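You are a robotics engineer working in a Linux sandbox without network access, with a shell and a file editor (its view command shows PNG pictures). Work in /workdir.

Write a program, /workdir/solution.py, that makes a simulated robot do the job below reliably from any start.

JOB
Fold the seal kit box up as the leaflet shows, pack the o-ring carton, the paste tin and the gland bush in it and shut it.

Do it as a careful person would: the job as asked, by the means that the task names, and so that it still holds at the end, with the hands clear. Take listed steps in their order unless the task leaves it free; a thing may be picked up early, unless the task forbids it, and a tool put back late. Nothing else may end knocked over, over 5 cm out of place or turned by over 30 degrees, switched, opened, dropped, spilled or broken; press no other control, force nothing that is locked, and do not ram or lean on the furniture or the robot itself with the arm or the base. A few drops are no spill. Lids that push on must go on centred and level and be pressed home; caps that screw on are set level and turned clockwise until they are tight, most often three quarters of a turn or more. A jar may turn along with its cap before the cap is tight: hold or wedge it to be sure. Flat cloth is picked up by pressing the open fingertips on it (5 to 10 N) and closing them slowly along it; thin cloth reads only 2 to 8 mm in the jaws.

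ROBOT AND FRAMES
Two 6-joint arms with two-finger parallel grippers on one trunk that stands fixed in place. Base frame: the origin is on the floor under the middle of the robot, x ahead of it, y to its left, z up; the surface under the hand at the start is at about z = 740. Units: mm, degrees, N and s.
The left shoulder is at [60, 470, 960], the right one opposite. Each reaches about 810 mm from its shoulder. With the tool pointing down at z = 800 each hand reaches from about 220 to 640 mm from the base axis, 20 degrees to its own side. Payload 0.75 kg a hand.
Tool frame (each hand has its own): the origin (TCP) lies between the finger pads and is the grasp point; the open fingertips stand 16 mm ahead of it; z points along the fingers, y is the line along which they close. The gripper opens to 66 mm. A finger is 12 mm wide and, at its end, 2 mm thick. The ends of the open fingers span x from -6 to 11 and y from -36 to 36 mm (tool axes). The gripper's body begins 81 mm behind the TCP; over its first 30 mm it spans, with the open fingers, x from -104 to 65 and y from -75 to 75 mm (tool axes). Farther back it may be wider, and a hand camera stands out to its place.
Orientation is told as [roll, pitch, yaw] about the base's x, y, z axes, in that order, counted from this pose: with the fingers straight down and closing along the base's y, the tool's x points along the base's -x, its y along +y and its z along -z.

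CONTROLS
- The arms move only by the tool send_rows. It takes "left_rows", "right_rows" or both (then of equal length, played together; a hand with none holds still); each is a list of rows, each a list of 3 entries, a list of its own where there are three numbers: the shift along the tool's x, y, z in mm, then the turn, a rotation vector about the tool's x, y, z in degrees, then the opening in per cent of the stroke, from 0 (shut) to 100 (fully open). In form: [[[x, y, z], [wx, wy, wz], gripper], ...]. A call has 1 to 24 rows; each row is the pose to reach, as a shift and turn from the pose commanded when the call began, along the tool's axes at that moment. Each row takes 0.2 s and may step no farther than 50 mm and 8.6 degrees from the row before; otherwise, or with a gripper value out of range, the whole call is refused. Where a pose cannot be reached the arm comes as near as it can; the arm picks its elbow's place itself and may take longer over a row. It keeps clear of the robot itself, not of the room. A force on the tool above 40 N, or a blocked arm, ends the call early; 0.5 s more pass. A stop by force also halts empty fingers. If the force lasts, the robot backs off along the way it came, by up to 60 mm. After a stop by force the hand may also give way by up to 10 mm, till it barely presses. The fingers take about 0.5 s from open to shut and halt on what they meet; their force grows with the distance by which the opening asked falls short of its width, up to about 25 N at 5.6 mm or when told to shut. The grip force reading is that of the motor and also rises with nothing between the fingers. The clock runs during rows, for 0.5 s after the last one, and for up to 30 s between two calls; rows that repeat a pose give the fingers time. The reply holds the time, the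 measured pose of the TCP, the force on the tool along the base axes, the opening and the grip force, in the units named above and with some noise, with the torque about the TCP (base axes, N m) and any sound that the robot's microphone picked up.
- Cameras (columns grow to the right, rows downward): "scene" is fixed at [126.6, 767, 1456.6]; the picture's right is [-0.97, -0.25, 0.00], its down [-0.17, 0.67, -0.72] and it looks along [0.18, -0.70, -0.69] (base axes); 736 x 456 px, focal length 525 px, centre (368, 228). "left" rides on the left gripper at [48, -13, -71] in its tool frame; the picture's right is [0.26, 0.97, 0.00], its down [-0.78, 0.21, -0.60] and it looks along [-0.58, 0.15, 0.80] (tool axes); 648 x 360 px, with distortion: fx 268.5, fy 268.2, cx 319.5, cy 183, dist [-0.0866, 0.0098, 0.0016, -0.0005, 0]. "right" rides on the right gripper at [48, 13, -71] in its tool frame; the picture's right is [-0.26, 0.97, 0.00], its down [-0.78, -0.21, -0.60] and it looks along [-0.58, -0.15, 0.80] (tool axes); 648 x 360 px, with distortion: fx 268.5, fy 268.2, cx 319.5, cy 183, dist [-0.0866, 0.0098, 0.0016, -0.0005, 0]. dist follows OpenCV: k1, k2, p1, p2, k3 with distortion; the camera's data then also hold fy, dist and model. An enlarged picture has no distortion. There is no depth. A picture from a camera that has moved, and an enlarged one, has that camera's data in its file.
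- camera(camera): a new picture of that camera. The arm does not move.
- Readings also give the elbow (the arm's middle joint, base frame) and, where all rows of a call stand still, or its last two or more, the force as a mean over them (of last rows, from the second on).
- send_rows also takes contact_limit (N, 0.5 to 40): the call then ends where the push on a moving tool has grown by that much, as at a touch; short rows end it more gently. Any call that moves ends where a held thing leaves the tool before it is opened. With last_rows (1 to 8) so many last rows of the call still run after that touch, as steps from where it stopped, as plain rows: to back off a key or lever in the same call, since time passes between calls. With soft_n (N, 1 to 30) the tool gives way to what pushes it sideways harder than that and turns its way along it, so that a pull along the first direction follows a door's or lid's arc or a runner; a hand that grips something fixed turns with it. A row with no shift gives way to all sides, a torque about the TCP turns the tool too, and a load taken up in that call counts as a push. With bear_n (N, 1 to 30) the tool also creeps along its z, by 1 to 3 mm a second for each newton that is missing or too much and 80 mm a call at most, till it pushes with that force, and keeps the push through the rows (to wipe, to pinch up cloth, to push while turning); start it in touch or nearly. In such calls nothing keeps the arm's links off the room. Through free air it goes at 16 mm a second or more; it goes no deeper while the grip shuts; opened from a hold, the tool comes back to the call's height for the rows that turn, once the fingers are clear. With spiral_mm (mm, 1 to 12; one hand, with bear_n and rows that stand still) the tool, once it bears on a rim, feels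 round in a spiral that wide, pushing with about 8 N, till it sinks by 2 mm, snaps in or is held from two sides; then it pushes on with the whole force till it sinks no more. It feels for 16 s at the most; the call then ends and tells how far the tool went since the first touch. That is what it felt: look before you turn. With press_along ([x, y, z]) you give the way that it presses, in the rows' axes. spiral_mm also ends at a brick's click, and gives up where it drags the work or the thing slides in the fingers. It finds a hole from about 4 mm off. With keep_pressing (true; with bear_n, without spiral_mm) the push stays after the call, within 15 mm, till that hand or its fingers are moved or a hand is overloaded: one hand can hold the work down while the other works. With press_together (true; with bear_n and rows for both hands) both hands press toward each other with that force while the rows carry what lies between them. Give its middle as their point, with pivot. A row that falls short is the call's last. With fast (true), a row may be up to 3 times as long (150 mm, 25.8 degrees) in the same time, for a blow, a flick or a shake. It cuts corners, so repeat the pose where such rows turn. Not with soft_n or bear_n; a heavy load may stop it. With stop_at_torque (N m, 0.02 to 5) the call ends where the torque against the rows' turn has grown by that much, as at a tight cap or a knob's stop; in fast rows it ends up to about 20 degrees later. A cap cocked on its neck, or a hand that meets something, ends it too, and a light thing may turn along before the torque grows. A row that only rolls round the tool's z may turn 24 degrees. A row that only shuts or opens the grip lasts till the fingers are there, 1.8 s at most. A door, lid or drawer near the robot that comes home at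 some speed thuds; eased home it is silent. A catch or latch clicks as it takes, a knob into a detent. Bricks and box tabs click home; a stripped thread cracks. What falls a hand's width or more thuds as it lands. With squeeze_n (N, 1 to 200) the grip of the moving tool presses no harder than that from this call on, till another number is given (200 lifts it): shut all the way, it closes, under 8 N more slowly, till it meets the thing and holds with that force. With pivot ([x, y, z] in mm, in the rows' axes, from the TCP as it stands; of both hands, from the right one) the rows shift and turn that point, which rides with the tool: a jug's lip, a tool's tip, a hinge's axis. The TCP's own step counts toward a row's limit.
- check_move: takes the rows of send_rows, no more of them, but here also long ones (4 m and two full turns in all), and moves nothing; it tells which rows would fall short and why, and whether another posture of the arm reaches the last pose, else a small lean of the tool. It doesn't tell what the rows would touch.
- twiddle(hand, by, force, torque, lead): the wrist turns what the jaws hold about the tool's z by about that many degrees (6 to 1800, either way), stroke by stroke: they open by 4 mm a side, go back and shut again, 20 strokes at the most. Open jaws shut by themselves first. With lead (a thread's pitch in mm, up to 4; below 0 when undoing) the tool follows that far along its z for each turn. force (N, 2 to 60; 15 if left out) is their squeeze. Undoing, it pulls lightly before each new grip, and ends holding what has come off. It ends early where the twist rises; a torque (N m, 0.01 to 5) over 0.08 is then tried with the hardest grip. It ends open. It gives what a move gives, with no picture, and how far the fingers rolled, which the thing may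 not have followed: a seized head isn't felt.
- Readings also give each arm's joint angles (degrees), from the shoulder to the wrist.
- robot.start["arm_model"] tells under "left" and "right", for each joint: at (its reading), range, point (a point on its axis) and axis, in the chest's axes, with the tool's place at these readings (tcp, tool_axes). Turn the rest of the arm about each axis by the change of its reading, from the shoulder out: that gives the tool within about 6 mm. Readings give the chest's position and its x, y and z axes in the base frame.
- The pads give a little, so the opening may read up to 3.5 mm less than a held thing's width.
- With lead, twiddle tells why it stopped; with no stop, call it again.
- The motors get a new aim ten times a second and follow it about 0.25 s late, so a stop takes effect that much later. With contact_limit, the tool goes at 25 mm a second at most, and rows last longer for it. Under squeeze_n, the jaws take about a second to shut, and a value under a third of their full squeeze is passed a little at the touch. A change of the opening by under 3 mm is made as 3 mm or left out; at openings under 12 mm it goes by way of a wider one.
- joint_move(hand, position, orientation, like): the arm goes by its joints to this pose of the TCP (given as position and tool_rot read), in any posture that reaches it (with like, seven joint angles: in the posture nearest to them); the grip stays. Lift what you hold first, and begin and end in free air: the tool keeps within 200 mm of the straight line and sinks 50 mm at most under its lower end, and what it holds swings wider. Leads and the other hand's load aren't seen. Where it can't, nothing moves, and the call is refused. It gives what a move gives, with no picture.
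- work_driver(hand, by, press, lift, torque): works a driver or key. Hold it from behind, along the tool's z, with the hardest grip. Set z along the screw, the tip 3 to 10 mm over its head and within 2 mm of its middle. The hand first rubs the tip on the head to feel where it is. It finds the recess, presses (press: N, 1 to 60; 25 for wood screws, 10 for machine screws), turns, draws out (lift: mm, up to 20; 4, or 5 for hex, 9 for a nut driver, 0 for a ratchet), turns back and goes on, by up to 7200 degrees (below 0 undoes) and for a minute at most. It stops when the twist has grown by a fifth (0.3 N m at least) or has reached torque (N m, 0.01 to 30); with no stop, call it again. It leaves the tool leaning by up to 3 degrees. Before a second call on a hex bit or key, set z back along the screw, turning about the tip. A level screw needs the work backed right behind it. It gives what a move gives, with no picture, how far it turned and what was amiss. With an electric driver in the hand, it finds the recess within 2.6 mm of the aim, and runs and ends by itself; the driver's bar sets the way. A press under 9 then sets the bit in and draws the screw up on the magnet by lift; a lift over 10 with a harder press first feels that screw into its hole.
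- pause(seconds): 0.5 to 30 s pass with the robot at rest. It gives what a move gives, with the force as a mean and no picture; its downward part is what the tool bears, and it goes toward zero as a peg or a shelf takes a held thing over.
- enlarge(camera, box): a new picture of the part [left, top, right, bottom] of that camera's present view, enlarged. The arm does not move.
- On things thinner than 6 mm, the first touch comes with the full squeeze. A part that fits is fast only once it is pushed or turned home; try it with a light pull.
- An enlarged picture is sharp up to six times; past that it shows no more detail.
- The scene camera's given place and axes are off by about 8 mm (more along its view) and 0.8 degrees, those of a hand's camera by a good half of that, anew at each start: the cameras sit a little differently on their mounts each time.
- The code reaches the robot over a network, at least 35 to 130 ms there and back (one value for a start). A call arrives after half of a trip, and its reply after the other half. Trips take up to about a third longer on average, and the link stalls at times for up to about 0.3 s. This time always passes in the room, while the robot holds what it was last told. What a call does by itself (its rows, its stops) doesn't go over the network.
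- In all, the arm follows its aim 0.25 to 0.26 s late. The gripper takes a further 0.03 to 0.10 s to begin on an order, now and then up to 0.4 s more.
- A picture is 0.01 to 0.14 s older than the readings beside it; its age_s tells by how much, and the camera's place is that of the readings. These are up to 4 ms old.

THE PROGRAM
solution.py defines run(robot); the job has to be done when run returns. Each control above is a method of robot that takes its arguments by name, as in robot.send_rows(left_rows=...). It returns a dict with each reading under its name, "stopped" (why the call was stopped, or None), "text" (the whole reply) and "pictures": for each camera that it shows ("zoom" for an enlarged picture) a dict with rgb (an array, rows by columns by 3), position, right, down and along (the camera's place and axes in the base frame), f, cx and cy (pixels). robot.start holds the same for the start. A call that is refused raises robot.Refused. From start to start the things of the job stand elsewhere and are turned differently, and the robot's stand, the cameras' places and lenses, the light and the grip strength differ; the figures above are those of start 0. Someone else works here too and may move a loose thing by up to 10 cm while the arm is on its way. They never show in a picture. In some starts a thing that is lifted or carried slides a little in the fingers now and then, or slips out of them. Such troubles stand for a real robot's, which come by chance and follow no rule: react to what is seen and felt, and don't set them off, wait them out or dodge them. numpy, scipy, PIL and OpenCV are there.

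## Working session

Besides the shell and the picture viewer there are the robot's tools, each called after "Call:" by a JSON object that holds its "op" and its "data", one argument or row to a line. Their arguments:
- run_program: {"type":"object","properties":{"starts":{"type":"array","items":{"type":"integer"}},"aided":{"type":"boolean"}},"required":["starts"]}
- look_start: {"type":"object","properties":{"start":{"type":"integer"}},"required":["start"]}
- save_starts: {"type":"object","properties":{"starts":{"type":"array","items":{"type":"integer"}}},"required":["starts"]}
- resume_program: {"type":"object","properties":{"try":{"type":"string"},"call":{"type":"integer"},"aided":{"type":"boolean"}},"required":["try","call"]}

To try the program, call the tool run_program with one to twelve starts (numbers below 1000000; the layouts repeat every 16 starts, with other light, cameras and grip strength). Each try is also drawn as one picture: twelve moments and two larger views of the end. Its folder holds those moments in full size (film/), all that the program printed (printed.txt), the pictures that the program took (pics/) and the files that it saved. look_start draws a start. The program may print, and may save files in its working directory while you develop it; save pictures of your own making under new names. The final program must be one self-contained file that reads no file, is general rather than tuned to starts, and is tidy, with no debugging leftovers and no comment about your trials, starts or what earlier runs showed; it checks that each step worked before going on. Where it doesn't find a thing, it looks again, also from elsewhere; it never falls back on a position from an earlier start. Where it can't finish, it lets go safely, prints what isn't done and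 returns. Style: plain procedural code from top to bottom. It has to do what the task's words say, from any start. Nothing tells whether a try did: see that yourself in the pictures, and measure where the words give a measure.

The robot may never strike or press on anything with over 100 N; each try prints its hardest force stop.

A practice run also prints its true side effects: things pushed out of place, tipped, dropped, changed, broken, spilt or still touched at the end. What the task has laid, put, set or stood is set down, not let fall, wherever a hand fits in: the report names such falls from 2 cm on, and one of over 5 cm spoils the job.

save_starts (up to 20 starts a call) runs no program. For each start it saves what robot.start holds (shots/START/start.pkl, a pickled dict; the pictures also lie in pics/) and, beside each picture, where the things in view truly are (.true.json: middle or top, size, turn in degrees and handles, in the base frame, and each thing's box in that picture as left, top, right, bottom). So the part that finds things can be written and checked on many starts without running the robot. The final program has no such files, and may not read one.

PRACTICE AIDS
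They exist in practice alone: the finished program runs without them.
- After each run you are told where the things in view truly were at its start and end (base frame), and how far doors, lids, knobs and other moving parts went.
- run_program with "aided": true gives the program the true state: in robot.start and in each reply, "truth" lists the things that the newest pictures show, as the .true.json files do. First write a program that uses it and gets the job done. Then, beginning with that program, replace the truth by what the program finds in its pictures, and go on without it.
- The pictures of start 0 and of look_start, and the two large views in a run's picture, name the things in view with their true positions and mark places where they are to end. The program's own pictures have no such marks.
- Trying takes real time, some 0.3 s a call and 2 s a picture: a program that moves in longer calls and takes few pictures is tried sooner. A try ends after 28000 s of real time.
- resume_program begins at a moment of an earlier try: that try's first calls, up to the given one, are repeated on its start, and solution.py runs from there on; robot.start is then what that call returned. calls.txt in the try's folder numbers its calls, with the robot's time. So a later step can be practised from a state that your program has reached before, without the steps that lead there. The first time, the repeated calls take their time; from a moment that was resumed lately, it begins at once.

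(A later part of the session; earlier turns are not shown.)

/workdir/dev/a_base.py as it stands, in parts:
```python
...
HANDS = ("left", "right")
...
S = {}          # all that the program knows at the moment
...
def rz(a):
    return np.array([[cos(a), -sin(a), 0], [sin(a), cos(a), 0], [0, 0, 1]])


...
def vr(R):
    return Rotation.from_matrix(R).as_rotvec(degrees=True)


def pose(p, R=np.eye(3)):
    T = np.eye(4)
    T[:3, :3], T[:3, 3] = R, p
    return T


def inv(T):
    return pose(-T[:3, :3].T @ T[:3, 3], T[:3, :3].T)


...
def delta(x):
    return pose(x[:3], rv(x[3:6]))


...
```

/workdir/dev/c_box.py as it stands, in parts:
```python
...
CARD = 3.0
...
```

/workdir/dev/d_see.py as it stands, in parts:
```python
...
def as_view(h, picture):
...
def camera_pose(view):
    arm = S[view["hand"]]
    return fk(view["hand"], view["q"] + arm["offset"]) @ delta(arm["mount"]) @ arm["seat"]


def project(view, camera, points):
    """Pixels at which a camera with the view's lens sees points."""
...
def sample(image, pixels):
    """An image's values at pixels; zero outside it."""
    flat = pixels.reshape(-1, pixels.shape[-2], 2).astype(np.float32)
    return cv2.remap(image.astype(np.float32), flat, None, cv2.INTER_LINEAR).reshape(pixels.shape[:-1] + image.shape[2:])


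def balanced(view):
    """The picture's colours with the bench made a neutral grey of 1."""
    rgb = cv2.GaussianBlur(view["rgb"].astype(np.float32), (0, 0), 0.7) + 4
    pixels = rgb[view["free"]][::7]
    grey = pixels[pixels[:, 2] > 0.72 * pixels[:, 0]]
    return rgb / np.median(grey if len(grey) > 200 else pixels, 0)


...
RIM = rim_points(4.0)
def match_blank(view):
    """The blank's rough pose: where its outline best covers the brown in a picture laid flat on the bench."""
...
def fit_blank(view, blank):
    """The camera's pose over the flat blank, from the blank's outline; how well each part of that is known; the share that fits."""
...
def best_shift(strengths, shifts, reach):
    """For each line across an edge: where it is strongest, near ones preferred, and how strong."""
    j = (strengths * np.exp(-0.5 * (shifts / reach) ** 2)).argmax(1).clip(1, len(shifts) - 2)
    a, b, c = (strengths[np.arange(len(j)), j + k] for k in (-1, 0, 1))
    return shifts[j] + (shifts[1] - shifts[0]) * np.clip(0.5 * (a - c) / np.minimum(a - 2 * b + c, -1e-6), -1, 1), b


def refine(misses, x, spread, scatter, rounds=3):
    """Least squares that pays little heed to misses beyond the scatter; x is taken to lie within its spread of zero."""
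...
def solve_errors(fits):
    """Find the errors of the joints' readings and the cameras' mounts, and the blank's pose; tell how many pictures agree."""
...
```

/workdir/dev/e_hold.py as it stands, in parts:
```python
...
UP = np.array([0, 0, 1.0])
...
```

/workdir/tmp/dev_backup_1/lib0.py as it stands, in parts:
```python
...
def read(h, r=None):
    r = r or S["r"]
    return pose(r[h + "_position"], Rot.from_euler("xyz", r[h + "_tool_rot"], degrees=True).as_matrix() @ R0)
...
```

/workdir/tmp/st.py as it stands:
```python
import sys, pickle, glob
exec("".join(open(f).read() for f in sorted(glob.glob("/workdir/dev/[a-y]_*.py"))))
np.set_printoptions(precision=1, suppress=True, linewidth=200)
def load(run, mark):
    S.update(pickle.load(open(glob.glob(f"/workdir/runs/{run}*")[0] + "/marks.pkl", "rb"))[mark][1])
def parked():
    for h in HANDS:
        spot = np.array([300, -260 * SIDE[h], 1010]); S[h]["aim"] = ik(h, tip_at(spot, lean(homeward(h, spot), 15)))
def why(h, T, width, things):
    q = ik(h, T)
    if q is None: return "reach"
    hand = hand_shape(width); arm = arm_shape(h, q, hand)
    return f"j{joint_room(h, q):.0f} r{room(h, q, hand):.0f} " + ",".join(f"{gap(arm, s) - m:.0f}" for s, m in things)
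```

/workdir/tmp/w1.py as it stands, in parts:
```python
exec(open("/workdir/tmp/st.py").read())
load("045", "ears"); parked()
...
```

Call:
{"op": "run_program", "data": {
  "starts": [12,6,7,2],
  "aided": true
}}

```text
start 12: the program crashed; ended at 367 s after 164 calls; force stops 0; side effects: none; picture: runs/059_start12/film.png
truly, at the start (base frame, mm): seal kit box middle [312.0, 55.0, 741.0], turned -3.0 degrees; o-ring carton middle [492.0, -113.0, 750.0], turned -86.0 degrees; seal kit box inside top [312.0, 57.0, 743.0], turned -3.0 degrees; paste tin middle [343.0, -240.0, 749.0], turned -52.0 degrees; gland bush middle [261.0, -166.0, 750.0], turned -93.0 degrees; jack ram middle [432.0, -407.0, 820.0], turned -90.0 degrees; seal kit box inner wall middle [302.0, -109.0, 741.0], turned to -0.0 degrees (shut 90.0, open 0.0); seal kit box wall top middle [304.0, -81.0, 741.0], turned to -0.0 degrees (shut 90.0, open 0.0); wiper ring middle [344.0, -409.0, 769.0], turned -90.0 degrees; seal kit box right front ear middle [417.0, -58.0, 741.0], turned to -0.0 degrees (shut 90.0, open 0.0); seal kit box front wall middle [306.0, -52.0, 741.0], turned to -0.0 degrees (shut 90.0, open 0.0); seal kit box left side middle [200.0, 62.0, 741.0], turned to -0.0 degrees (shut 90.0, open 0.0); seal kit box back wall middle [318.0, 162.0, 741.0], turned to -0.0 degrees (shut 90.0, open 0.0); oil tank middle [512.0, -417.0, 808.0], turned -90.0 degrees; seal kit box left front ear middle [194.0, -46.0, 741.0], turned to -0.0 degrees (shut 90.0, open 0.0); seal kit box left back ear middle [206.0, 168.0, 741.0], turned to 0.0 degrees (shut 90.0, open 0.0)
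truly, at the end (base frame, mm): seal kit box middle [312.0, 55.0, 741.0], turned -3.0 degrees; o-ring carton middle [492.0, -113.0, 750.0], turned -86.0 degrees; seal kit box inside top [312.0, 57.0, 743.0], turned -3.0 degrees; paste tin middle [343.0, -240.0, 749.0], turned -52.0 degrees; gland bush middle [261.0, -166.0, 750.0], turned -93.0 degrees; seal kit box left front ear middle [194.0, -46.0, 741.0], turned to -0.0 degrees (shut 90.0, open 0.0); seal kit box wall top middle [304.0, -81.0, 741.0], turned to -0.0 degrees (shut 90.0, open 0.0); seal kit box front wall middle [306.0, -52.0, 741.0], turned to -0.0 degrees (shut 90.0, open 0.0); seal kit box inner wall middle [302.0, -109.0, 741.0], turned to -0.0 degrees (shut 90.0, open 0.0); seal kit box left side middle [200.0, 62.0, 741.0], turned to -0.0 degrees (shut 90.0, open 0.0); seal kit box right front ear middle [417.0, -58.0, 741.0], turned to -0.0 degrees (shut 90.0, open 0.0); seal kit box left back ear middle [206.0, 168.0, 741.0], turned to 0.0 degrees (shut 90.0, open 0.0); seal kit box right side middle [424.0, 49.0, 741.0], turned to 0.0 degrees (shut 90.0, open 0.0); seal kit box back wall middle [318.0, 162.0, 741.0], turned to -0.0 degrees (shut 90.0, open 0.0); seal kit box lid flap middle [329.0, 361.0, 741.0], turned to 0.0 degrees (shut 90.0, open 0.0); seal kit box lid middle [323.0, 264.0, 741.0], turned to 0.0 degrees (shut 90.0, open 0.0)
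truly, parts that move: seal kit box inner wall turns from 90 (shut) to 0 (open) degrees: -0 at the start, -0 to -0 on the way, -0 at the end; seal kit box wall top turns from 90 (shut) to 0 (open) degrees: -0 at the start, -0 to -0 on the way, -0 at the end; seal kit box right front ear turns from 90 (shut) to 0 (open) degrees: -0 at the start, -0 to -0 on the way, -0 at the end; seal kit box front wall turns from 90 (shut) to 0 (open) degrees: -0 at the start, -0 to -0 on the way, -0 at the end; seal kit box left side turns from 90 (shut) to 0 (open) degrees: -0 at the start, -0 to -0 on the way, -0 at the end; seal kit box back wall turns from 90 (shut) to 0 (open) degrees: -0 at the start, -0 to -0 on the way, -0 at the end; seal kit box left front ear turns from 90 (shut) to 0 (open) degrees: -0 at the start, -0 to -0 on the way, -0 at the end; seal kit box left back ear turns from 90 (shut) to 0 (open) degrees: 0 at the start, 0 to 0 on the way, 0 at the end
  0.  -2.4 -0.9  0.3  4.6  0.1 -2.8 -7.2 -3.7 13.3 -0.6  0.9 -0.1  2.  -8.7  0.6] [15.6 32.   1.9  1.2  2.   2.5  2.1  2.1  1.2  4.1 26.5  3.3  1.8 35.5]
left share 0.92 [1.9 0.9 1.  0.3 0.4 0.2]
left share 0.89 [0.5 0.4 0.3 0.1 0.2 0.1]
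left share 0.8 [0.3 0.2 0.2 0.1 0.1 0.1]
left share 0.88 [0.8 1.3 1.6 0.8 0.5 0.3]
left share 0.81 [0.4 0.3 0.3 0.1 0.1 0.1]
left share 0.98 [0.7 0.8 1.1 0.2 0.2 0.2]
left share 0.91 [0.8 0.3 0.6 0.1 0.2 0.1]
left share 0.86 [0.9 0.3 0.3 0.1 0.3 0.1]
left share 0.74 [0.3 0.4 0.2 0.2 0.1 0.1]
right share 0.79 [1.3 1.4 1.7 0.3 0.5 0.1]
right share 0.56 [0.8 0.5 0.6 0.2 0.3 0.1]
right share 0.68 [0.6 0.4 0.7 0.1 0.2 0.2]
right share 0.8 [0.3 0.4 0.4 0.1 0.1 0.1]
right share 0.93 [0.6 0.6 0.3 0.3 0.3 0.1]
right share 0.12 [2.4 1.4 1.8 0.6 0.8 0.2]
right share 0.12 [2.2 1.4 1.2 0.4 0.7 0.3]
right share 0.87 [1.  0.5 0.9 0.2 0.4 0.1]
errors [-0.5 -0.2 -0.1  0.5 -1.2 -0.3  5.7 -0.9  0.1 -0.3  0.3  0.  -2.3 -0.2 -0.1  4.2 -0.1 -2.2 -4.7 -2.4 12.4 -0.5  0.  -0.1 -1.1 -0.5  0.4] [ 2.9  1.   2.3  2.1  1.1  3.   1.7  1.9  0.7 38.3 37.7 19.3  5.4 12.6 12.2]
left share 0.85 [1.  1.5 0.4 0.3 0.2 0.1]
left share 0.9 [0.5 0.4 0.4 0.1 0.2 0.1]
left share 0.78 [0.3 0.2 0.2 0.1 0.1 0.1]
left share 0.87 [0.9 1.3 1.6 0.9 0.5 0.4]
left share 0.79 [0.5 0.3 0.3 0.1 0.1 0.1]
left share 0.98 [0.7 0.8 1.  0.2 0.2 0.2]
left share 0.9 [0.8 0.3 0.6 0.1 0.2 0.1]
left share 0.88 [0.9 0.3 0.3 0.1 0.3 0.1]
left share 0.74 [0.3 0.4 0.2 0.2 0.1 0.1]
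right share 0.79 [1.5 1.4 1.6 0.3 0.5 0.1]
right share 0.14 [4.3 1.7 1.3 0.6 2.1 0.5]
right share 0.65 [0.6 0.4 0.5 0.1 0.1 0.2]
right share 0.79 [0.3 0.5 0.4 0.1 0.1 0.1]
right share 0.88 [0.9 1.4 0.5 0.4 0.2 0.1]
right share 0.89 [1.6 0.6 0.9 0.3 0.7 0.1]
right share 0.1 [2.  1.2 1.3 0.3 0.7 0.3]
right share 0.86 [0.9 0.5 0.8 0.2 0.3 0.1]
errors [-0.8 -0.2 -0.   0.5 -1.2 -0.3  5.8 -0.9  0.4 -0.3  0.3  0.  -2.8  0.1 -1.1  5.   0.5 -3.4 -4.  -3.  13.2  0.1 -0.3 -0.1  1.9  1.6  0.2] [ 1.6  0.9  2.6  2.5  1.   3.1  1.4  2.2  1.  51.  20.9  6.7  8.4  4.1 11.4]
Traceback (most recent call last):
  File "solution.py", line 1368, in run
    find_blank()
    ~~~~~~~~~~^^
  File "solution.py", line 701, in find_blank
    raise Failed("the flat box was not found")
<run_path>.Failed: the flat box was not found

start 6: the program ran to its end; ended at 97 s after 53 calls; force stops 0; side effects: none; picture: runs/059_start6/film.png
truly, at the start (base frame, mm): seal kit box middle [297.0, 114.0, 741.0], turned 22.0 degrees; o-ring carton middle [232.0, -237.0, 750.0], turned 16.0 degrees; seal kit box inside top [297.0, 116.0, 743.0], turned 22.0 degrees; paste tin middle [366.0, -128.0, 749.0], turned 112.0 degrees; gland bush middle [326.0, -233.0, 750.0], turned 139.0 degrees; jack ram middle [382.0, -357.0, 820.0], turned -90.0 degrees; seal kit box right side middle [402.0, 155.0, 741.0], turned to -0.0 degrees (shut 90.0, open 0.0); seal kit box front wall middle [337.0, 14.0, 741.0], turned to -0.0 degrees (shut 90.0, open 0.0); seal kit box right front ear middle [441.0, 55.0, 741.0], turned to -0.0 degrees (shut 90.0, open 0.0); seal kit box back wall middle [258.0, 214.0, 741.0], turned to -0.0 degrees (shut 90.0, open 0.0); seal kit box wall top middle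 [348.0, -13.0, 741.0], turned to -0.0 degrees (shut 90.0, open 0.0); oil tank middle [462.0, -367.0, 808.0], turned -90.0 degrees; seal kit box left side middle [193.0, 73.0, 741.0], turned to 0.0 degrees (shut 90.0, open 0.0); seal kit box right back ear middle [362.0, 255.0, 741.0], turned to 0.0 degrees (shut 90.0, open 0.0); seal kit box inner wall middle [358.0, -39.0, 741.0], turned to -0.0 degrees (shut 90.0, open 0.0); wiper ring middle [294.0, -359.0, 769.0], turned -90.0 degrees
truly, at the end (base frame, mm): seal kit box middle [297.0, 114.0, 741.0], turned 22.0 degrees; o-ring carton middle [232.0, -237.0, 750.0], turned 16.0 degrees; seal kit box inside top [297.0, 116.0, 743.0], turned 22.0 degrees; paste tin middle [366.0, -128.0, 749.0], turned 112.0 degrees; gland bush middle [326.0, -233.0, 750.0], turned 139.0 degrees; jack ram middle [382.0, -357.0, 820.0], turned -90.0 degrees; oil tank middle [462.0, -367.0, 808.0], turned -90.0 degrees; wiper ring middle [294.0, -359.0, 769.0], turned -90.0 degrees; ram cylinder middle [466.0, -457.0, 805.0], turned -90.0 degrees; top nut middle [374.0, -449.0, 771.0], turned -90.0 degrees; tank o-ring middle [282.0, -454.0, 769.0], turned -90.0 degrees; jack parts board middle [374.0, -409.0, 755.0], turned -90.0 degrees; seal kit box right lid wing middle [313.0, 349.0, 741.0], turned to 0.0 degrees (shut 90.0, open 0.0); seal kit box right back ear middle [362.0, 255.0, 741.0], turned to 0.0 degrees (shut 90.0, open 0.0); seal kit box lid middle [220.0, 308.0, 741.0], turned to -0.0 degrees (shut 90.0, open 0.0); seal kit box lid flap middle [184.0, 399.0, 741.0], turned to 0.0 degrees (shut 90.0, open 0.0)
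truly, parts that move: seal kit box right side turns from 90 (shut) to 0 (open) degrees: -0 at the start, -0 to -0 on the way, -0 at the end; seal kit box front wall turns from 90 (shut) to 0 (open) degrees: -0 at the start, -0 to -0 on the way, -0 at the end; seal kit box right front ear turns from 90 (shut) to 0 (open) degrees: -0 at the start, -0 to -0 on the way, -0 at the end; seal kit box back wall turns from 90 (shut) to 0 (open) degrees: -0 at the start, -0 to -0 on the way, -0 at the end; seal kit box wall top turns from 90 (shut) to 0 (open) degrees: -0 at the start, -0 to -0 on the way, -0 at the end; seal kit box left side turns from 90 (shut) to 0 (open) degrees: 0 at the start, 0 to 0 on the way, 0 at the end; seal kit box right back ear turns from 90 (shut) to 0 (open) degrees: 0 at the start, 0 to 0 on the way, 0 at the end; seal kit box inner wall turns from 90 (shut) to 0 (open) degrees: -0 at the start, -0 to -0 on the way, -0 at the end
left share 0.98 [1.6 1.6 1.  0.4 0.3 0.2]
left share 0.1 [ 3.2 11.  11.6  1.5  2.8  1.2]
left share 0.93 [0.5 0.5 0.4 0.1 0.2 0.1]
left share 0.62 [0.7 0.4 0.5 0.2 0.2 0.1]
left share 0.98 [0.9 1.4 1.1 0.6 0.4 0.1]
left share 0.54 [1.  0.9 0.8 0.3 0.3 0.2]
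left share 0.65 [0.3 0.3 0.3 0.2 0.1 0.1]
left share 0.87 [1.  0.4 0.4 0.1 0.3 0.2]
left share 0.84 [1.3 0.9 0.5 0.2 0.5 0.1]
right share 0.79 [0.6 0.7 0.3 0.2 0.3 0.1]
right share 0.75 [0.3 0.6 0.3 0.2 0.1 0.1]
right share 0.81 [0.8 0.5 0.6 0.2 0.2 0.2]
right share 0.89 [1.2 1.2 1.3 0.4 0.4 0.2]
right share 0.72 [0.6 0.2 0.2 0.1 0.2 0.1]
right share 0.89 [1.3 0.8 0.6 0.4 0.6 0.2]
right share 0.88 [0.7 1.  0.9 0.4 0.3 0.1]
right share 0.9 [1.3 0.6 0.9 0.2 0.4 0.1]
errors [ -0.2   0.1  -0.4   0.4  -0.6   1.   -3.3  -4.5   2.2  -0.1   0.1  -0.    0.6   0.3  -0.4  -2.   -1.4  -1.1  -5.9  -2.7   4.2   0.2   0.1  -0.   -1.7 -13.    1.1] [2.2 1.9 1.4 0.9 2.7 5.2 1.3 2.6 1.2 1.4 5.9 1.4 1.  0.6 1.4]
box [303.3 114.8 740. ] 21.5 tilt -0.0 truth [297.0, 114.0, 741.0] 22.0
MARK cal call 39
right (290, -130) True
right (440, -160) True
right (590, -170) True
left (540, -40) True
left (560, 300) True
{'position': array([ 421.6,  309.6, 1091.9]), 'right': array([0.1, 1. , 0. ]), 'down': array([ 0.8, -0.1,  0.6]), 'along': array([ 0.6, -0. , -0.8]), 'f': 596.0, 'cx': 285.2, 'cy': 388.1, 'age_s': 0.03} (359, 648, 3)
{'position': array([ 421.6,  309.6, 1091.9]), 'right': array([0.1, 1. , 0. ]), 'down': array([ 0.8, -0.1,  0.6]), 'along': array([ 0.6, -0. , -0.8]), 'f': 268.5, 'cx': 319.5, 'cy': 183.0, 'fy': 268.2, 'dist': array([-0.1,  0. ,  0. , -0. ,  0. ]), 'model': 'radial', 'age_s': 0.046}
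MARK surveyed call 53
97.3

start 7: the program ran to its end; ended at 185 s after 96 calls; force stops 0; side effects: none; picture: runs/059_start7/film.png
truly, at the start (base frame, mm): seal kit box middle [370.0, 237.0, 741.0], turned -4.0 degrees; o-ring carton middle [361.0, -25.0, 750.0], turned 69.0 degrees; seal kit box inside top [370.0, 238.0, 743.0], turned -4.0 degrees; paste tin middle [570.0, -27.0, 749.0], turned -74.0 degrees; gland bush middle [451.0, -92.0, 750.0], turned -108.0 degrees; jack ram middle [482.0, -207.0, 820.0], turned -90.0 degrees; wiper ring middle [394.0, -209.0, 769.0], turned -90.0 degrees; seal kit box front wall middle [363.0, 129.0, 741.0], turned to -0.0 degrees (shut 90.0, open 0.0); seal kit box left side middle [258.0, 244.0, 741.0], turned to -0.0 degrees (shut 90.0, open 0.0); tank o-ring middle [382.0, -304.0, 769.0], turned -90.0 degrees; seal kit box wall top middle [361.0, 101.0, 741.0], turned to -0.0 degrees (shut 90.0, open 0.0); seal kit box back wall middle [377.0, 344.0, 741.0], turned to -0.0 degrees (shut 90.0, open 0.0); seal kit box right side middle [482.0, 229.0, 741.0], turned to 0.0 degrees (shut 90.0, open 0.0); seal kit box left front ear middle [251.0, 137.0, 741.0], turned to -0.0 degrees (shut 90.0, open 0.0); seal kit box inner wall middle [359.0, 72.0, 741.0], turned to -0.0 degrees (shut 90.0, open 0.0); oil tank middle [562.0, -217.0, 808.0], turned -90.0 degrees
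truly, at the end (base frame, mm): seal kit box middle [370.0, 237.0, 741.0], turned -4.0 degrees; o-ring carton middle [361.0, -25.0, 750.0], turned 69.0 degrees; seal kit box inside top [370.0, 238.0, 743.0], turned -4.0 degrees; paste tin middle [570.0, -27.0, 749.0], turned -74.0 degrees; gland bush middle [451.0, -92.0, 750.0], turned -108.0 degrees; tank o-ring middle [382.0, -304.0, 769.0], turned -90.0 degrees; jack ram middle [482.0, -207.0, 820.0], turned -90.0 degrees; seal kit box back wall middle [377.0, 344.0, 741.0], turned to -0.0 degrees (shut 90.0, open 0.0); top nut middle [474.0, -299.0, 771.0], turned -90.0 degrees; seal kit box left back ear middle [265.0, 350.0, 741.0], turned to 0.0 degrees (shut 90.0, open 0.0); seal kit box lid middle [384.0, 445.0, 741.0], turned to 0.0 degrees (shut 90.0, open 0.0); wiper ring middle [394.0, -209.0, 769.0], turned -90.0 degrees; seal kit box left lid wing middle [283.0, 455.0, 741.0], turned to 0.0 degrees (shut 90.0, open 0.0); ram cylinder middle [566.0, -307.0, 805.0], turned -90.0 degrees; jack parts board middle [474.0, -259.0, 755.0], turned -90.0 degrees; seal kit box left side middle [258.0, 244.0, 741.0], turned to -0.0 degrees (shut 90.0, open 0.0)
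truly, parts that move: seal kit box front wall turns from 90 (shut) to 0 (open) degrees: -0 at the start, -0 to -0 on the way, -0 at the end; seal kit box left side turns from 90 (shut) to 0 (open) degrees: -0 at the start, -0 to -0 on the way, -0 at the end; seal kit box wall top turns from 90 (shut) to 0 (open) degrees: -0 at the start, -0 to -0 on the way, -0 at the end; seal kit box back wall turns from 90 (shut) to 0 (open) degrees: -0 at the start, -0 to -0 on the way, -0 at the end; seal kit box right side turns from 90 (shut) to 0 (open) degrees: 0 at the start, 0 to 0 on the way, 0 at the end; seal kit box left front ear turns from 90 (shut) to 0 (open) degrees: -0 at the start, -0 to -0 on the way, -0 at the end; seal kit box inner wall turns from 90 (shut) to 0 (open) degrees: -0 at the start, -0 to -0 on the way, -0 at the end; seal kit box left back ear turns from 90 (shut) to 0 (open) degrees: 0 at the start, 0 to 0 on the way, 0 at the end
 0.2]
left share 0.98 [0.3 0.4 0.2 0.1 0.1 0.1]
left share 0.96 [0.3 0.3 0.2 0.1 0.1 0.1]
left share 0.97 [0.6 0.5 0.6 0.2 0.1 0.1]
left share 0.95 [0.8 0.7 0.8 0.2 0.4 0.1]
left share 0.93 [0.8 0.3 0.3 0.1 0.3 0.1]
left share 0.95 [0.6 0.3 0.5 0.1 0.2 0.1]
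left share 0.98 [0.2 0.4 0.2 0.1 0.1 0.1]
right share 0.12 [2.  2.2 1.8 0.3 0.4 0.2]
right share 0.81 [0.3 0.6 0.4 0.1 0.1 0.2]
right share 0.71 [0.3 0.3 0.3 0.2 0.1 0.1]
right share 0.86 [0.4 0.3 0.4 0.1 0.1 0.1]
right share 0.89 [0.6 0.7 0.5 0.2 0.2 0.1]
right share 0.88 [0.9 0.7 0.4 0.3 0.3 0.1]
right share 0.85 [0.6 0.3 0.4 0.2 0.4 0.1]
right share 0.15 [1.7 0.7 1.5 0.3 0.6 0.3]
errors [ 0.1  0.  -0.1  0.4 -0.4 -0.8  0.9 -3.   1.8  0.2  0.3  0.  -1.  -0.4  0.1  2.2  1.2 -0.1  1.2 -1.5 -0.6  0.4 -0.6 -0.  -4.5 -8.4 -0.8] [2.1 3.8 1.7 1.8 3.2 4.2 5.3 1.7 2.4 2.7 3.8 5.2 6.1 1.9]
left share 0.94 [0.6 1.  0.3 0.2 0.1 0.1]
left share 0.12 [0.9 0.9 1.1 0.2 0.3 0.2]
left share 0.97 [0.3 0.3 0.3 0.1 0.1 0.1]
left share 0.95 [0.3 0.4 0.2 0.1 0.1 0.1]
left share 0.94 [0.5 0.5 0.5 0.2 0.1 0.1]
left share 0.98 [0.8 0.7 0.9 0.2 0.4 0.1]
left share 0.96 [0.8 0.3 0.3 0.1 0.3 0.1]
left share 0.97 [0.6 0.3 0.4 0.1 0.2 0.1]
left share 0.99 [0.2 0.3 0.2 0.1 0.1 0.1]
right share 0.79 [0.3 0.4 0.4 0.1 0.1 0.1]
right share 0.8 [0.3 0.5 0.3 0.1 0.1 0.2]
right share 0.8 [0.2 0.2 0.3 0.1 0.1 0.1]
right share 0.95 [0.3 0.4 0.3 0.1 0.1 0.1]
right share 0.92 [0.5 0.6 0.5 0.2 0.2 0.1]
right share 0.97 [0.6 0.6 0.3 0.3 0.3 0.1]
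right share 0.88 [0.6 0.4 0.3 0.2 0.4 0.1]
right share 0.1 [1.9 1.6 3.5 0.7 0.8 0.3]
errors [ 0.   0.1 -0.1  0.4 -0.4 -0.8  1.  -2.9  1.7  0.1  0.3  0.  -1.  -0.7  0.4  2.2  1.1 -0.2  1.  -1.6  0.4  0.4 -0.5 -0.   0.4  0.2 -0.1] [4.4 4.2 1.2 1.8 3.1 4.  6.  1.8 0.9 2.7 1.5 6.3 5.1 5.  3.1]
box [372.4 236.9 740. ] -4.1 tilt -0.0 truth [370.0, 237.0, 741.0] -4.0
MARK cal call 82
right (290, -130) True
right (440, -160) True
right (590, -170) True
left (540, -40) True
left (560, 300) True
{'position': array([ 424.3,  309.4, 1092.2]), 'right': array([0.1, 1. , 0. ]), 'down': array([ 0.8, -0. ,  0.6]), 'along': array([ 0.6, -0. , -0.8]), 'f': 596.0, 'cx': 285.2, 'cy': 388.1, 'age_s': 0.054} (359, 648, 3)
{'position': array([ 424.3,  309.4, 1092.2]), 'right': array([0.1, 1. , 0. ]), 'down': array([ 0.8, -0. ,  0.6]), 'along': array([ 0.6, -0. , -0.8]), 'f': 268.5, 'cx': 319.5, 'cy': 183.0, 'fy': 268.2, 'dist': array([-0.1,  0. ,  0. , -0. ,  0. ]), 'model': 'radial', 'age_s': 0.038}
MARK surveyed call 96
185.1

start 2: the program ran to its end; ended at 98 s after 54 calls; force stops 0; side effects: none; picture: runs/059_start2/film.png
truly, at the start (base frame, mm): seal kit box middle [367.0, 116.0, 741.0], turned 32.0 degrees; o-ring carton middle [477.0, -101.0, 750.0], turned -79.0 degrees; seal kit box inside top [366.0, 118.0, 743.0], turned 32.0 degrees; paste tin middle [578.0, -107.0, 749.0], turned -140.0 degrees; gland bush middle [300.0, -82.0, 750.0], turned -5.0 degrees; jack ram middle [432.0, -207.0, 820.0], turned -90.0 degrees; wiper ring middle [344.0, -209.0, 769.0], turned -90.0 degrees; oil tank middle [512.0, -217.0, 808.0], turned -90.0 degrees; tank o-ring middle [332.0, -304.0, 769.0], turned -90.0 degrees; seal kit box left front ear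 middle [329.0, -34.0, 741.0], turned to -0.0 degrees (shut 90.0, open 0.0); jack parts board middle [424.0, -259.0, 755.0], turned -90.0 degrees; top nut middle [424.0, -299.0, 771.0], turned -90.0 degrees; seal kit box back wall middle [310.0, 207.0, 741.0], turned to -0.0 degrees (shut 90.0, open 0.0); seal kit box left back ear middle [215.0, 147.0, 741.0], turned to 0.0 degrees (shut 90.0, open 0.0); seal kit box left side middle [272.0, 57.0, 741.0], turned to 0.0 degrees (shut 90.0, open 0.0); seal kit box inner wall middle [454.0, -23.0, 741.0], turned to -0.0 degrees (shut 90.0, open 0.0)
truly, at the end (base frame, mm): seal kit box middle [367.0, 116.0, 741.0], turned 32.0 degrees; o-ring carton middle [477.0, -101.0, 750.0], turned -79.0 degrees; seal kit box inside top [366.0, 118.0, 743.0], turned 32.0 degrees; paste tin middle [578.0, -107.0, 749.0], turned -140.0 degrees; gland bush middle [300.0, -82.0, 750.0], turned -5.0 degrees; tank o-ring middle [332.0, -304.0, 769.0], turned -90.0 degrees; jack ram middle [432.0, -207.0, 820.0], turned -90.0 degrees; top nut middle [424.0, -299.0, 771.0], turned -90.0 degrees; ram cylinder middle [516.0, -307.0, 805.0], turned -90.0 degrees; seal kit box right lid wing middle [340.0, 350.0, 741.0], turned to 0.0 degrees (shut 90.0, open 0.0); wiper ring middle [344.0, -209.0, 769.0], turned -90.0 degrees; seal kit box lid middle [255.0, 294.0, 741.0], turned to -0.0 degrees (shut 90.0, open 0.0); jack parts board middle [424.0, -259.0, 755.0], turned -90.0 degrees; oil tank middle [512.0, -217.0, 808.0], turned -90.0 degrees; seal kit box right back ear middle [405.0, 266.0, 741.0], turned to 0.0 degrees (shut 90.0, open 0.0); jack base middle [439.0, -490.0, 788.0], turned -90.0 degrees
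truly, parts that move: seal kit box left front ear turns from 90 (shut) to 0 (open) degrees: -0 at the start, -0 to -0 on the way, -0 at the end; seal kit box back wall turns from 90 (shut) to 0 (open) degrees: -0 at the start, -0 to -0 on the way, -0 at the end; seal kit box left back ear turns from 90 (shut) to 0 (open) degrees: 0 at the start, 0 to 0 on the way, 0 at the end; seal kit box left side turns from 90 (shut) to 0 (open) degrees: 0 at the start, 0 to 0 on the way, 0 at the end; seal kit box inner wall turns from 90 (shut) to 0 (open) degrees: -0 at the start, -0 to -0 on the way, -0 at the end; seal kit box right back ear turns from 90 (shut) to 0 (open) degrees: 0 at the start, 0 to 0 on the way, 0 at the end; seal kit box lid turns from 90 (shut) to 0 (open) degrees: -0 at the start, -0 to -0 on the way, -0 at the end; seal kit box right side turns from 90 (shut) to 0 (open) degrees: -0 at the start, -0 to -0 on the way, -0 at the end
left share 0.96 [1.8 0.9 0.5 0.2 0.4 0.1]
left share 0.83 [1.2 0.4 0.4 0.1 0.5 0.1]
left share 0.09 [1.4 1.1 0.6 0.3 0.4 0.2]
left share 0.97 [0.6 1.3 1.6 0.5 0.3 0.1]
left share 0.21 [2.5 0.6 1.2 0.5 0.6 0.3]
left share 0.96 [0.9 0.5 0.9 0.3 0.3 0.1]
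left share 0.13 [5.2 1.1 1.1 0.4 0.9 0.4]
left share 0.9 [2.3 1.4 3.1 0.7 1.  0.1]
left share 0.24 [1.1 1.4 0.7 0.3 0.3 0.1]
right share 0.73 [0.4 0.6 0.2 0.2 0.1 0.1]
right share 0.67 [0.5 0.8 0.8 0.2 0.1 0.1]
right share 0.88 [0.4 0.2 0.2 0.1 0.2 0.1]
right share 0.88 [0.4 0.4 0.2 0.1 0.2 0.1]
right share 0.85 [0.7 0.4 0.6 0.1 0.2 0.1]
right share 0.97 [1.4 0.5 0.8 0.3 0.6 0.1]
right share 0.97 [1.7 1.7 0.8 0.6 0.5 0.2]
right share 0.09 [2.5 1.  1.  0.3 0.9 0.3]
errors [ -1.6  -0.8   0.4   4.9  -0.7  -2.   -3.5  -4.1  -5.3  -0.2   0.    0.1  -0.8   0.2  -0.4   1.4   0.2   1.9  -0.9  -1.5  -3.7   0.1   0.1   0.1 -32.2 -15.8  -0.6] [1.7 1.6 1.6 3.8 1.6 2.4 3.6 2.5 2.3 1.5 1.2 0.9]
box [370.2 116.4 740. ] 31.9 tilt -0.0 truth [367.0, 116.0, 741.0] 32.0
MARK cal call 39
right (290, -130) True
right (440, -160) True
right (590, -170) True
left (540, -40) True
left (560, 300) True
{'position': array([ 424.3,  307.3, 1089.4]), 'right': array([0.1, 1. , 0.1]), 'down': array([ 0.8, -0.1,  0.6]), 'along': array([ 0.6,  0. , -0.8]), 'f': 596.0, 'cx': 285.2, 'cy': 388.1, 'age_s': 0.04} (359, 648, 3)
{'position': array([ 424.3,  307.3, 1089.4]), 'right': array([0.1, 1. , 0.1]), 'down': array([ 0.8, -0.1,  0.6]), 'along': array([ 0.6,  0. , -0.8]), 'f': 268.5, 'cx': 319.5, 'cy': 183.0, 'fy': 268.2, 'dist': array([-0.1,  0. ,  0. , -0. ,  0. ]), 'model': 'radial', 'age_s': 0.043}
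MARK surveyed call 54
97.9
```

```bash
cd /workdir; ls runs | tail -5; ls runs/059_start12 | head -8; ls runs/059_start12 | wc -l; du -sh runs/059_*; cat >> tmp/st.py <<'E'
def views(run, tag=None):
    """Saved views of a run, with the state of that moment."""
    out = []
    for f in sorted(glob.glob(f"/workdir/runs/{run}/view_*.pkl")):
        r = pickle.load(open(f, "rb"))
        if tag is None or r["tag"] == tag: out.append(r)
    return out
def revive(r, state=True):
    if state: S.update(pickle.loads(pickle.dumps(r["state"])))
    h = r["hand"]; S[h]["width"] = r["width"]; S[h]["q"] = r["q"]
    pic = {k: v for k, v in r.items() if k not in ("png", "state", "truth")}; pic["rgb"] = cv2.imdecode(r["png"], 1)
    return as_view(h, pic)
def dots(im, px, col=(0, 0, 255), r=1):
    for p in np.clip(px, -99, 2999): cv2.circle(im, (int(round(p[0])), int(round(p[1]))), r, col, -1)
def sheet(ims, cols, path="/workdir/tmp/a.png", size=None):
    ims = [cv2.resize(i, size or (ims[0].shape[1], ims[0].shape[0]), interpolation=cv2.INTER_AREA) for i in ims]
    ims += [ims[0] * 0] * (-len(ims) % cols)
    cv2.imwrite(path, np.vstack([np.hstack(ims[i:i + cols]) for i in range(0, len(ims), cols)])[..., ::-1])
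E
cat > tmp/t.py <<'E'
exec(open('/workdir/tmp/st.py').read())
ims=[]
for run,sel in (("059_start12",range(9,17)),("059_start2",(2,4,6,8))):
    V=views(run,"cal")
    for i in sel:
        v=revive(V[i]); B=match_blank(v); seen,w,share=fit_blank(v,B)
        im=v["rgb"].copy(); im[~v["free"],1]+=40; P=RIM[1][RIM[3]>6]
        dots(im,project(v,inv(B)@camera_pose(v),P),(255,0,0)); dots(im,project(v,seen@pose([0,0,-200]),P))
        cv2.putText(im,f"{share:.2f}",(5,350),0,1,(255,255,255),2); ims.append(im)
sheet(ims,3,size=(540,300))
E
timeout 300 python3 tmp/t.py
```

```text
058_start12
059_start12
059_start2
059_start6
059_start7
calls.txt
film
film.png
log.pkl
pics
printed.txt
solution.py
view_0003.pkl
75
46M	runs/059_start12
21M	runs/059_start2
21M	runs/059_start6
29M	runs/059_start7
```

View /workdir/tmp/a.png

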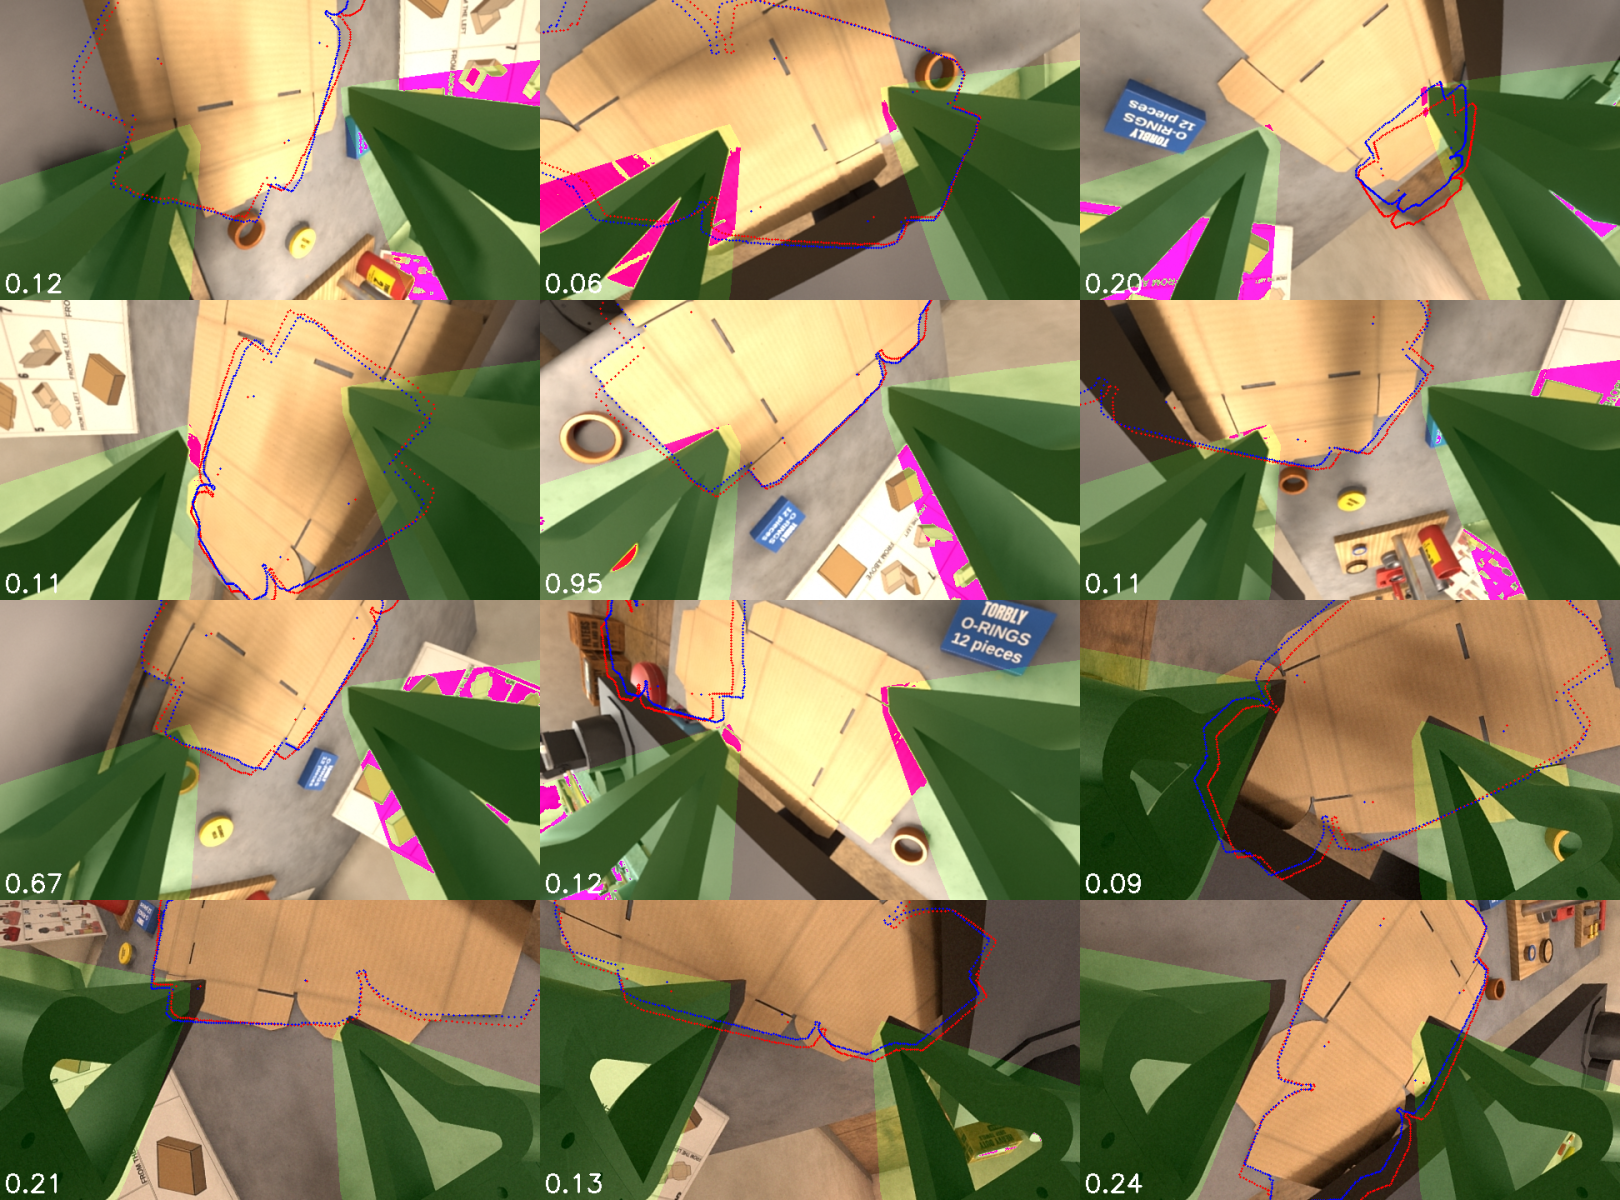

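```bash
cd /workdir; cat > tmp/t.py <<'E'
exec(open('/workdir/tmp/st.py').read())
np.set_printoptions(precision=2)
TRUE={12:(312,55,-3.4),6:(297,114,22),7:(370,237,-4),2:(367,116,32)}
ALPHA=0; BLOAT=0
def fit_blank(view, blank, reaches=(30, 20, 12, 8, 5, 3, 3)):
    points, normals = RIM[1][RIM[3] > 6], RIM[2][RIM[3] > 6]
    warm, start, x = np.maximum(balanced(view) @ [1, 0, -1], 0), inv(blank) @ camera_pose(view), np.zeros(6)
    facing=((start[:3,3]-points)*normals).sum(1)>0
    points=points-np.outer(facing,UP)*CARD*ALPHA
    middle = start @ pose([0, 0, 200])
    def camera(x): return middle @ delta(x) @ inv(middle) @ start
    for reach in reaches:
        p = project(view, camera(x), points)
        n = (project(view, camera(x), points + np.cross(UP, normals)) - p) @ [[0, 1], [-1, 0]]
        n /= np.linalg.norm(n, axis=1)[:, None] + 1e-9
        shifts = np.arange(-reach - 1, reach + 1.1, 0.5)
        lines = p[:, None] + n[:, None] * shifts[:, None]
        profile, free = sample(warm, lines), sample(view["free"], lines) > 0.99
        drop = (profile[:, :-4] - profile[:, 4:]) * free[:, :-4] * free[:, 4:] / (profile.max(1)[:, None] + 0.12)
        shift, strength = best_shift(drop, shifts[2:-2], reach)
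        seen = free[:, len(shifts) // 2]
        good = seen & (strength > 0.12)
        targets = (p + n * (shift[:, None]-BLOAT))[good]
        x, weight, miss = refine(lambda y: ((project(view, camera(y), points[good]) - targets) * n[good]).sum(1) * 3 / reach, x, np.repeat([20.0, 6.0], 3), 0.6)
    view["info"]=(miss,facing[good])
    return camera(x) @ pose([0, 0, 200]), weight, (np.abs(miss) < 1).sum() / max(seen.sum(), 60)
_p=print
for st in (7,12,6,2):
    V=views(f"059_start{st}","cal")[:17]; vs=[revive(r) for r in V]
    for h in HANDS: S[h]["offset"]=np.zeros(6); S[h]["mount"]=np.zeros(6)
    S["box"]=pose([*TRUE[st][:2],740],rz(TRUE[st][2]))
    print=lambda *a:None; ALPHA=BLOAT=0
    for it in range(3):
        fits=[(v,*f[:2]) for v in vs for f in [fit_blank(v,S["box"])] if f[2]>0.6]; solve_errors(fits)
        vs=[revive(r,False) for r in V]
    for ALPHA,BLOAT in ((0,0),(0.5,0),(1,0),(0,0.3),(0.5,0.3),(0.5,-0.3),(1,-0.3)):
        F=[(v,*fit_blank(v,S["box"],(8,5,3,3))) for v in vs]; fits=[f[:3] for f in F if f[3]>0.6]; solve_errors(fits)
        E=np.array([np.r_[e[:3,3],vr(e[:3,:3])] for v,seen,_ in fits for e in [inv(S["box"]@seen)@camera_pose(v)@pose([0,0,200])]])
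        m=np.concatenate([v["info"][0] for v,_,_ in fits]); fa=np.concatenate([v["info"][1] for v,_,_ in fits]); ok=abs(m)<1.5
        _p(st,ALPHA,BLOAT,len(fits),"share",np.mean([f[3] for f in F]).round(3),"px",m[ok].std().round(2),m[ok&fa].mean().round(2),m[ok&~fa].mean().round(2),"res",np.median(abs(E),0),"box",S["box"][:2,3]-TRUE[st][:2],"mz",S["left"]["mount"][:3],S["right"]["mount"][:3])
E
timeout 550 python3 tmp/t.py
```

```text
7 0 0 17 share 0.905 px 0.35 -0.19 -0.02 res [0.68 0.42 0.6  0.21 0.15 0.15] box [2.41 0.13] mz [ 0.97 -2.68  1.75] [ 0.95 -1.42 -0.81]
7 0.5 0 17 share 0.909 px 0.34 -0.04 -0.01 res [0.69 0.34 0.67 0.18 0.17 0.11] box [2.36 0.22] mz [ 1.14 -2.64  1.65] [ 1.28 -1.25 -1.03]
7 1 0 17 share 0.898 px 0.36 0.1 -0.01 res [0.73 0.34 0.56 0.18 0.21 0.1 ] box [2.45 0.37] mz [ 1.27 -2.67  1.49] [ 1.57 -1.12 -1.02]
7 0 0.3 17 share 0.912 px 0.33 -0.07 -0.01 res [0.61 0.24 0.7  0.21 0.15 0.11] box [2.25 0.18] mz [ 1.23 -2.65  1.41] [ 1.24 -1.38 -1.37]
7 0.5 0.3 17 share 0.907 px 0.34 0.09 0.0 res [0.68 0.21 0.58 0.14 0.17 0.11] box [2.22 0.29] mz [ 1.39 -2.64  1.27] [ 1.57 -1.23 -1.46]
7 0.5 -0.3 17 share 0.911 px 0.36 -0.18 -0.03 res [0.76 0.36 0.72 0.19 0.17 0.15] box [2.62 0.19] mz [ 0.83 -2.56  2.05] [ 1.   -1.35 -0.44]
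7 1 -0.3 17 share 0.908 px 0.36 -0.02 -0.02 res [0.64 0.43 0.79 0.16 0.17 0.13] box [ 2.34 -0.13] mz [ 0.99 -2.56  1.94] [ 1.02 -1.07 -1.08]
12 0 0 17 share 0.823 px 0.37 -0.3 -0.02 res [0.58 0.39 0.61 0.32 0.25 0.1 ] box [ 5.31 -0.14] mz [ 5.46 -0.9  -0.05] [-5.8  -1.84 12.99]
12 0.5 0 17 share 0.834 px 0.35 -0.14 -0.01 res [0.72 0.57 0.71 0.22 0.22 0.09] box [ 5.5  -0.14] mz [ 5.53 -0.9  -0.17] [-5.69 -1.89 12.73]
12 1 0 17 share 0.834 px 0.36 0.01 -0.0 res [0.57 0.51 0.5  0.21 0.17 0.08] box [5.93 0.26] mz [ 5.57 -0.98 -0.3 ] [-5.22 -1.79 12.49]
12 0 0.3 17 share 0.839 px 0.34 -0.14 -0.01 res [0.51 0.42 0.66 0.22 0.19 0.09] box [ 5.4  -0.24] mz [ 5.69 -0.84 -0.62] [-5.61 -1.94 12.48]
12 0.5 0.3 17 share 0.837 px 0.33 0.01 -0.0 res [0.6  0.51 0.57 0.2  0.22 0.08] box [5.62 0.08] mz [ 5.72 -0.88 -0.84] [-5.37 -1.8  12.11]
12 0.5 -0.3 17 share 0.83 px 0.37 -0.26 -0.03 res [0.78 0.58 0.67 0.24 0.3  0.1 ] box [ 5.52 -0.01] mz [ 5.23 -0.98  0.34] [-5.94 -1.97 13.39]
12 1 -0.3 17 share 0.833 px 0.36 -0.11 -0.02 res [0.58 0.48 0.55 0.17 0.24 0.09] box [5.83 0.02] mz [ 5.32 -0.91  0.3 ] [-5.87 -1.83 13.06]
6 0 0 15 share 0.806 px 0.29 -0.06 -0.0 res [0.62 0.68 0.52 0.24 0.23 0.12] box [6.64 1.05] mz [-3.22 -4.52  2.3 ] [-5.96 -2.97  4.7 ]
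6 0.5 0 15 share 0.807 px 0.28 0.05 0.0 res [0.55 0.63 0.46 0.23 0.22 0.12] box [6.45 1.05] mz [-3.13 -4.6   1.89] [-5.83 -2.85  4.36]
6 1 0 14 share 0.8 px 0.31 0.17 0.0 res [0.54 0.59 0.27 0.18 0.21 0.11] box [6.35 0.88] mz [-2.37 -4.76  2.35] [-5.62 -2.77  3.98]
6 0 0.3 15 share 0.808 px 0.28 0.04 0.01 res [0.53 0.51 0.41 0.23 0.21 0.11] box [6.21 0.93] mz [-3.26 -4.58  1.49] [-5.65 -2.88  4.05]
6 0.5 0.3 15 share 0.803 px 0.29 0.17 0.01 res [0.51 0.4  0.32 0.19 0.24 0.11] box [6.02 1.02] mz [-3.08 -4.62  1.16] [-5.51 -2.76  3.75]
6 0.5 -0.3 14 share 0.807 px 0.28 -0.07 -0.0 res [0.62 0.54 0.5  0.21 0.31 0.16] box [6.88 0.96] mz [-2.52 -4.74  3.43] [-6.08 -3.    4.94]
6 1 -0.3 15 share 0.807 px 0.29 0.04 0.0 res [0.7  0.79 0.51 0.26 0.3  0.11] box [6.68 1.24] mz [-3.02 -4.52  2.1 ] [-6.01 -2.93  4.74]
2 0 0 16 share 0.849 px 0.34 -0.22 -0.02 res [0.8  0.82 0.53 0.22 0.27 0.08] box [ 3.57 -0.8 ] mz [-3.61 -4.25 -5.71] [-0.45 -1.13 -4.54]
2 0.5 0 16 share 0.849 px 0.34 -0.05 -0.01 res [0.76 0.72 0.41 0.19 0.21 0.1 ] box [ 4.04 -0.61] mz [-3.57 -4.41 -5.66] [-0.39 -1.02 -4.14]
2 1 0 16 share 0.842 px 0.35 0.08 0.0 res [0.47 0.51 0.37 0.2  0.15 0.09] box [ 4.51 -0.32] mz [-3.54 -4.66 -5.66] [-0.45 -0.82 -3.71]
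2 0 0.3 16 share 0.855 px 0.32 -0.06 -0.01 res [0.69 0.45 0.38 0.25 0.26 0.1 ] box [ 3.77 -0.82] mz [-3.44 -4.42 -5.92] [-0.45 -1.12 -4.79]
2 0.5 0.3 17 share 0.849 px 0.35 0.09 0.01 res [0.48 0.55 0.4  0.19 0.15 0.09] box [ 3.95 -0.47] mz [-3.47 -4.6  -5.93] [-0.39 -0.89 -4.34]
2 0.5 -0.3 16 share 0.847 px 0.34 -0.19 -0.03 res [0.79 0.7  0.54 0.25 0.27 0.11] box [ 3.96 -0.67] mz [-3.69 -4.35 -5.37] [-0.42 -1.03 -3.95]
2 1 -0.3 16 share 0.848 px 0.34 -0.03 -0.02 res [0.81 0.77 0.52 0.2  0.22 0.09] box [ 4.46 -0.37] mz [-3.63 -4.57 -5.32] [-0.47 -0.87 -3.48]
```

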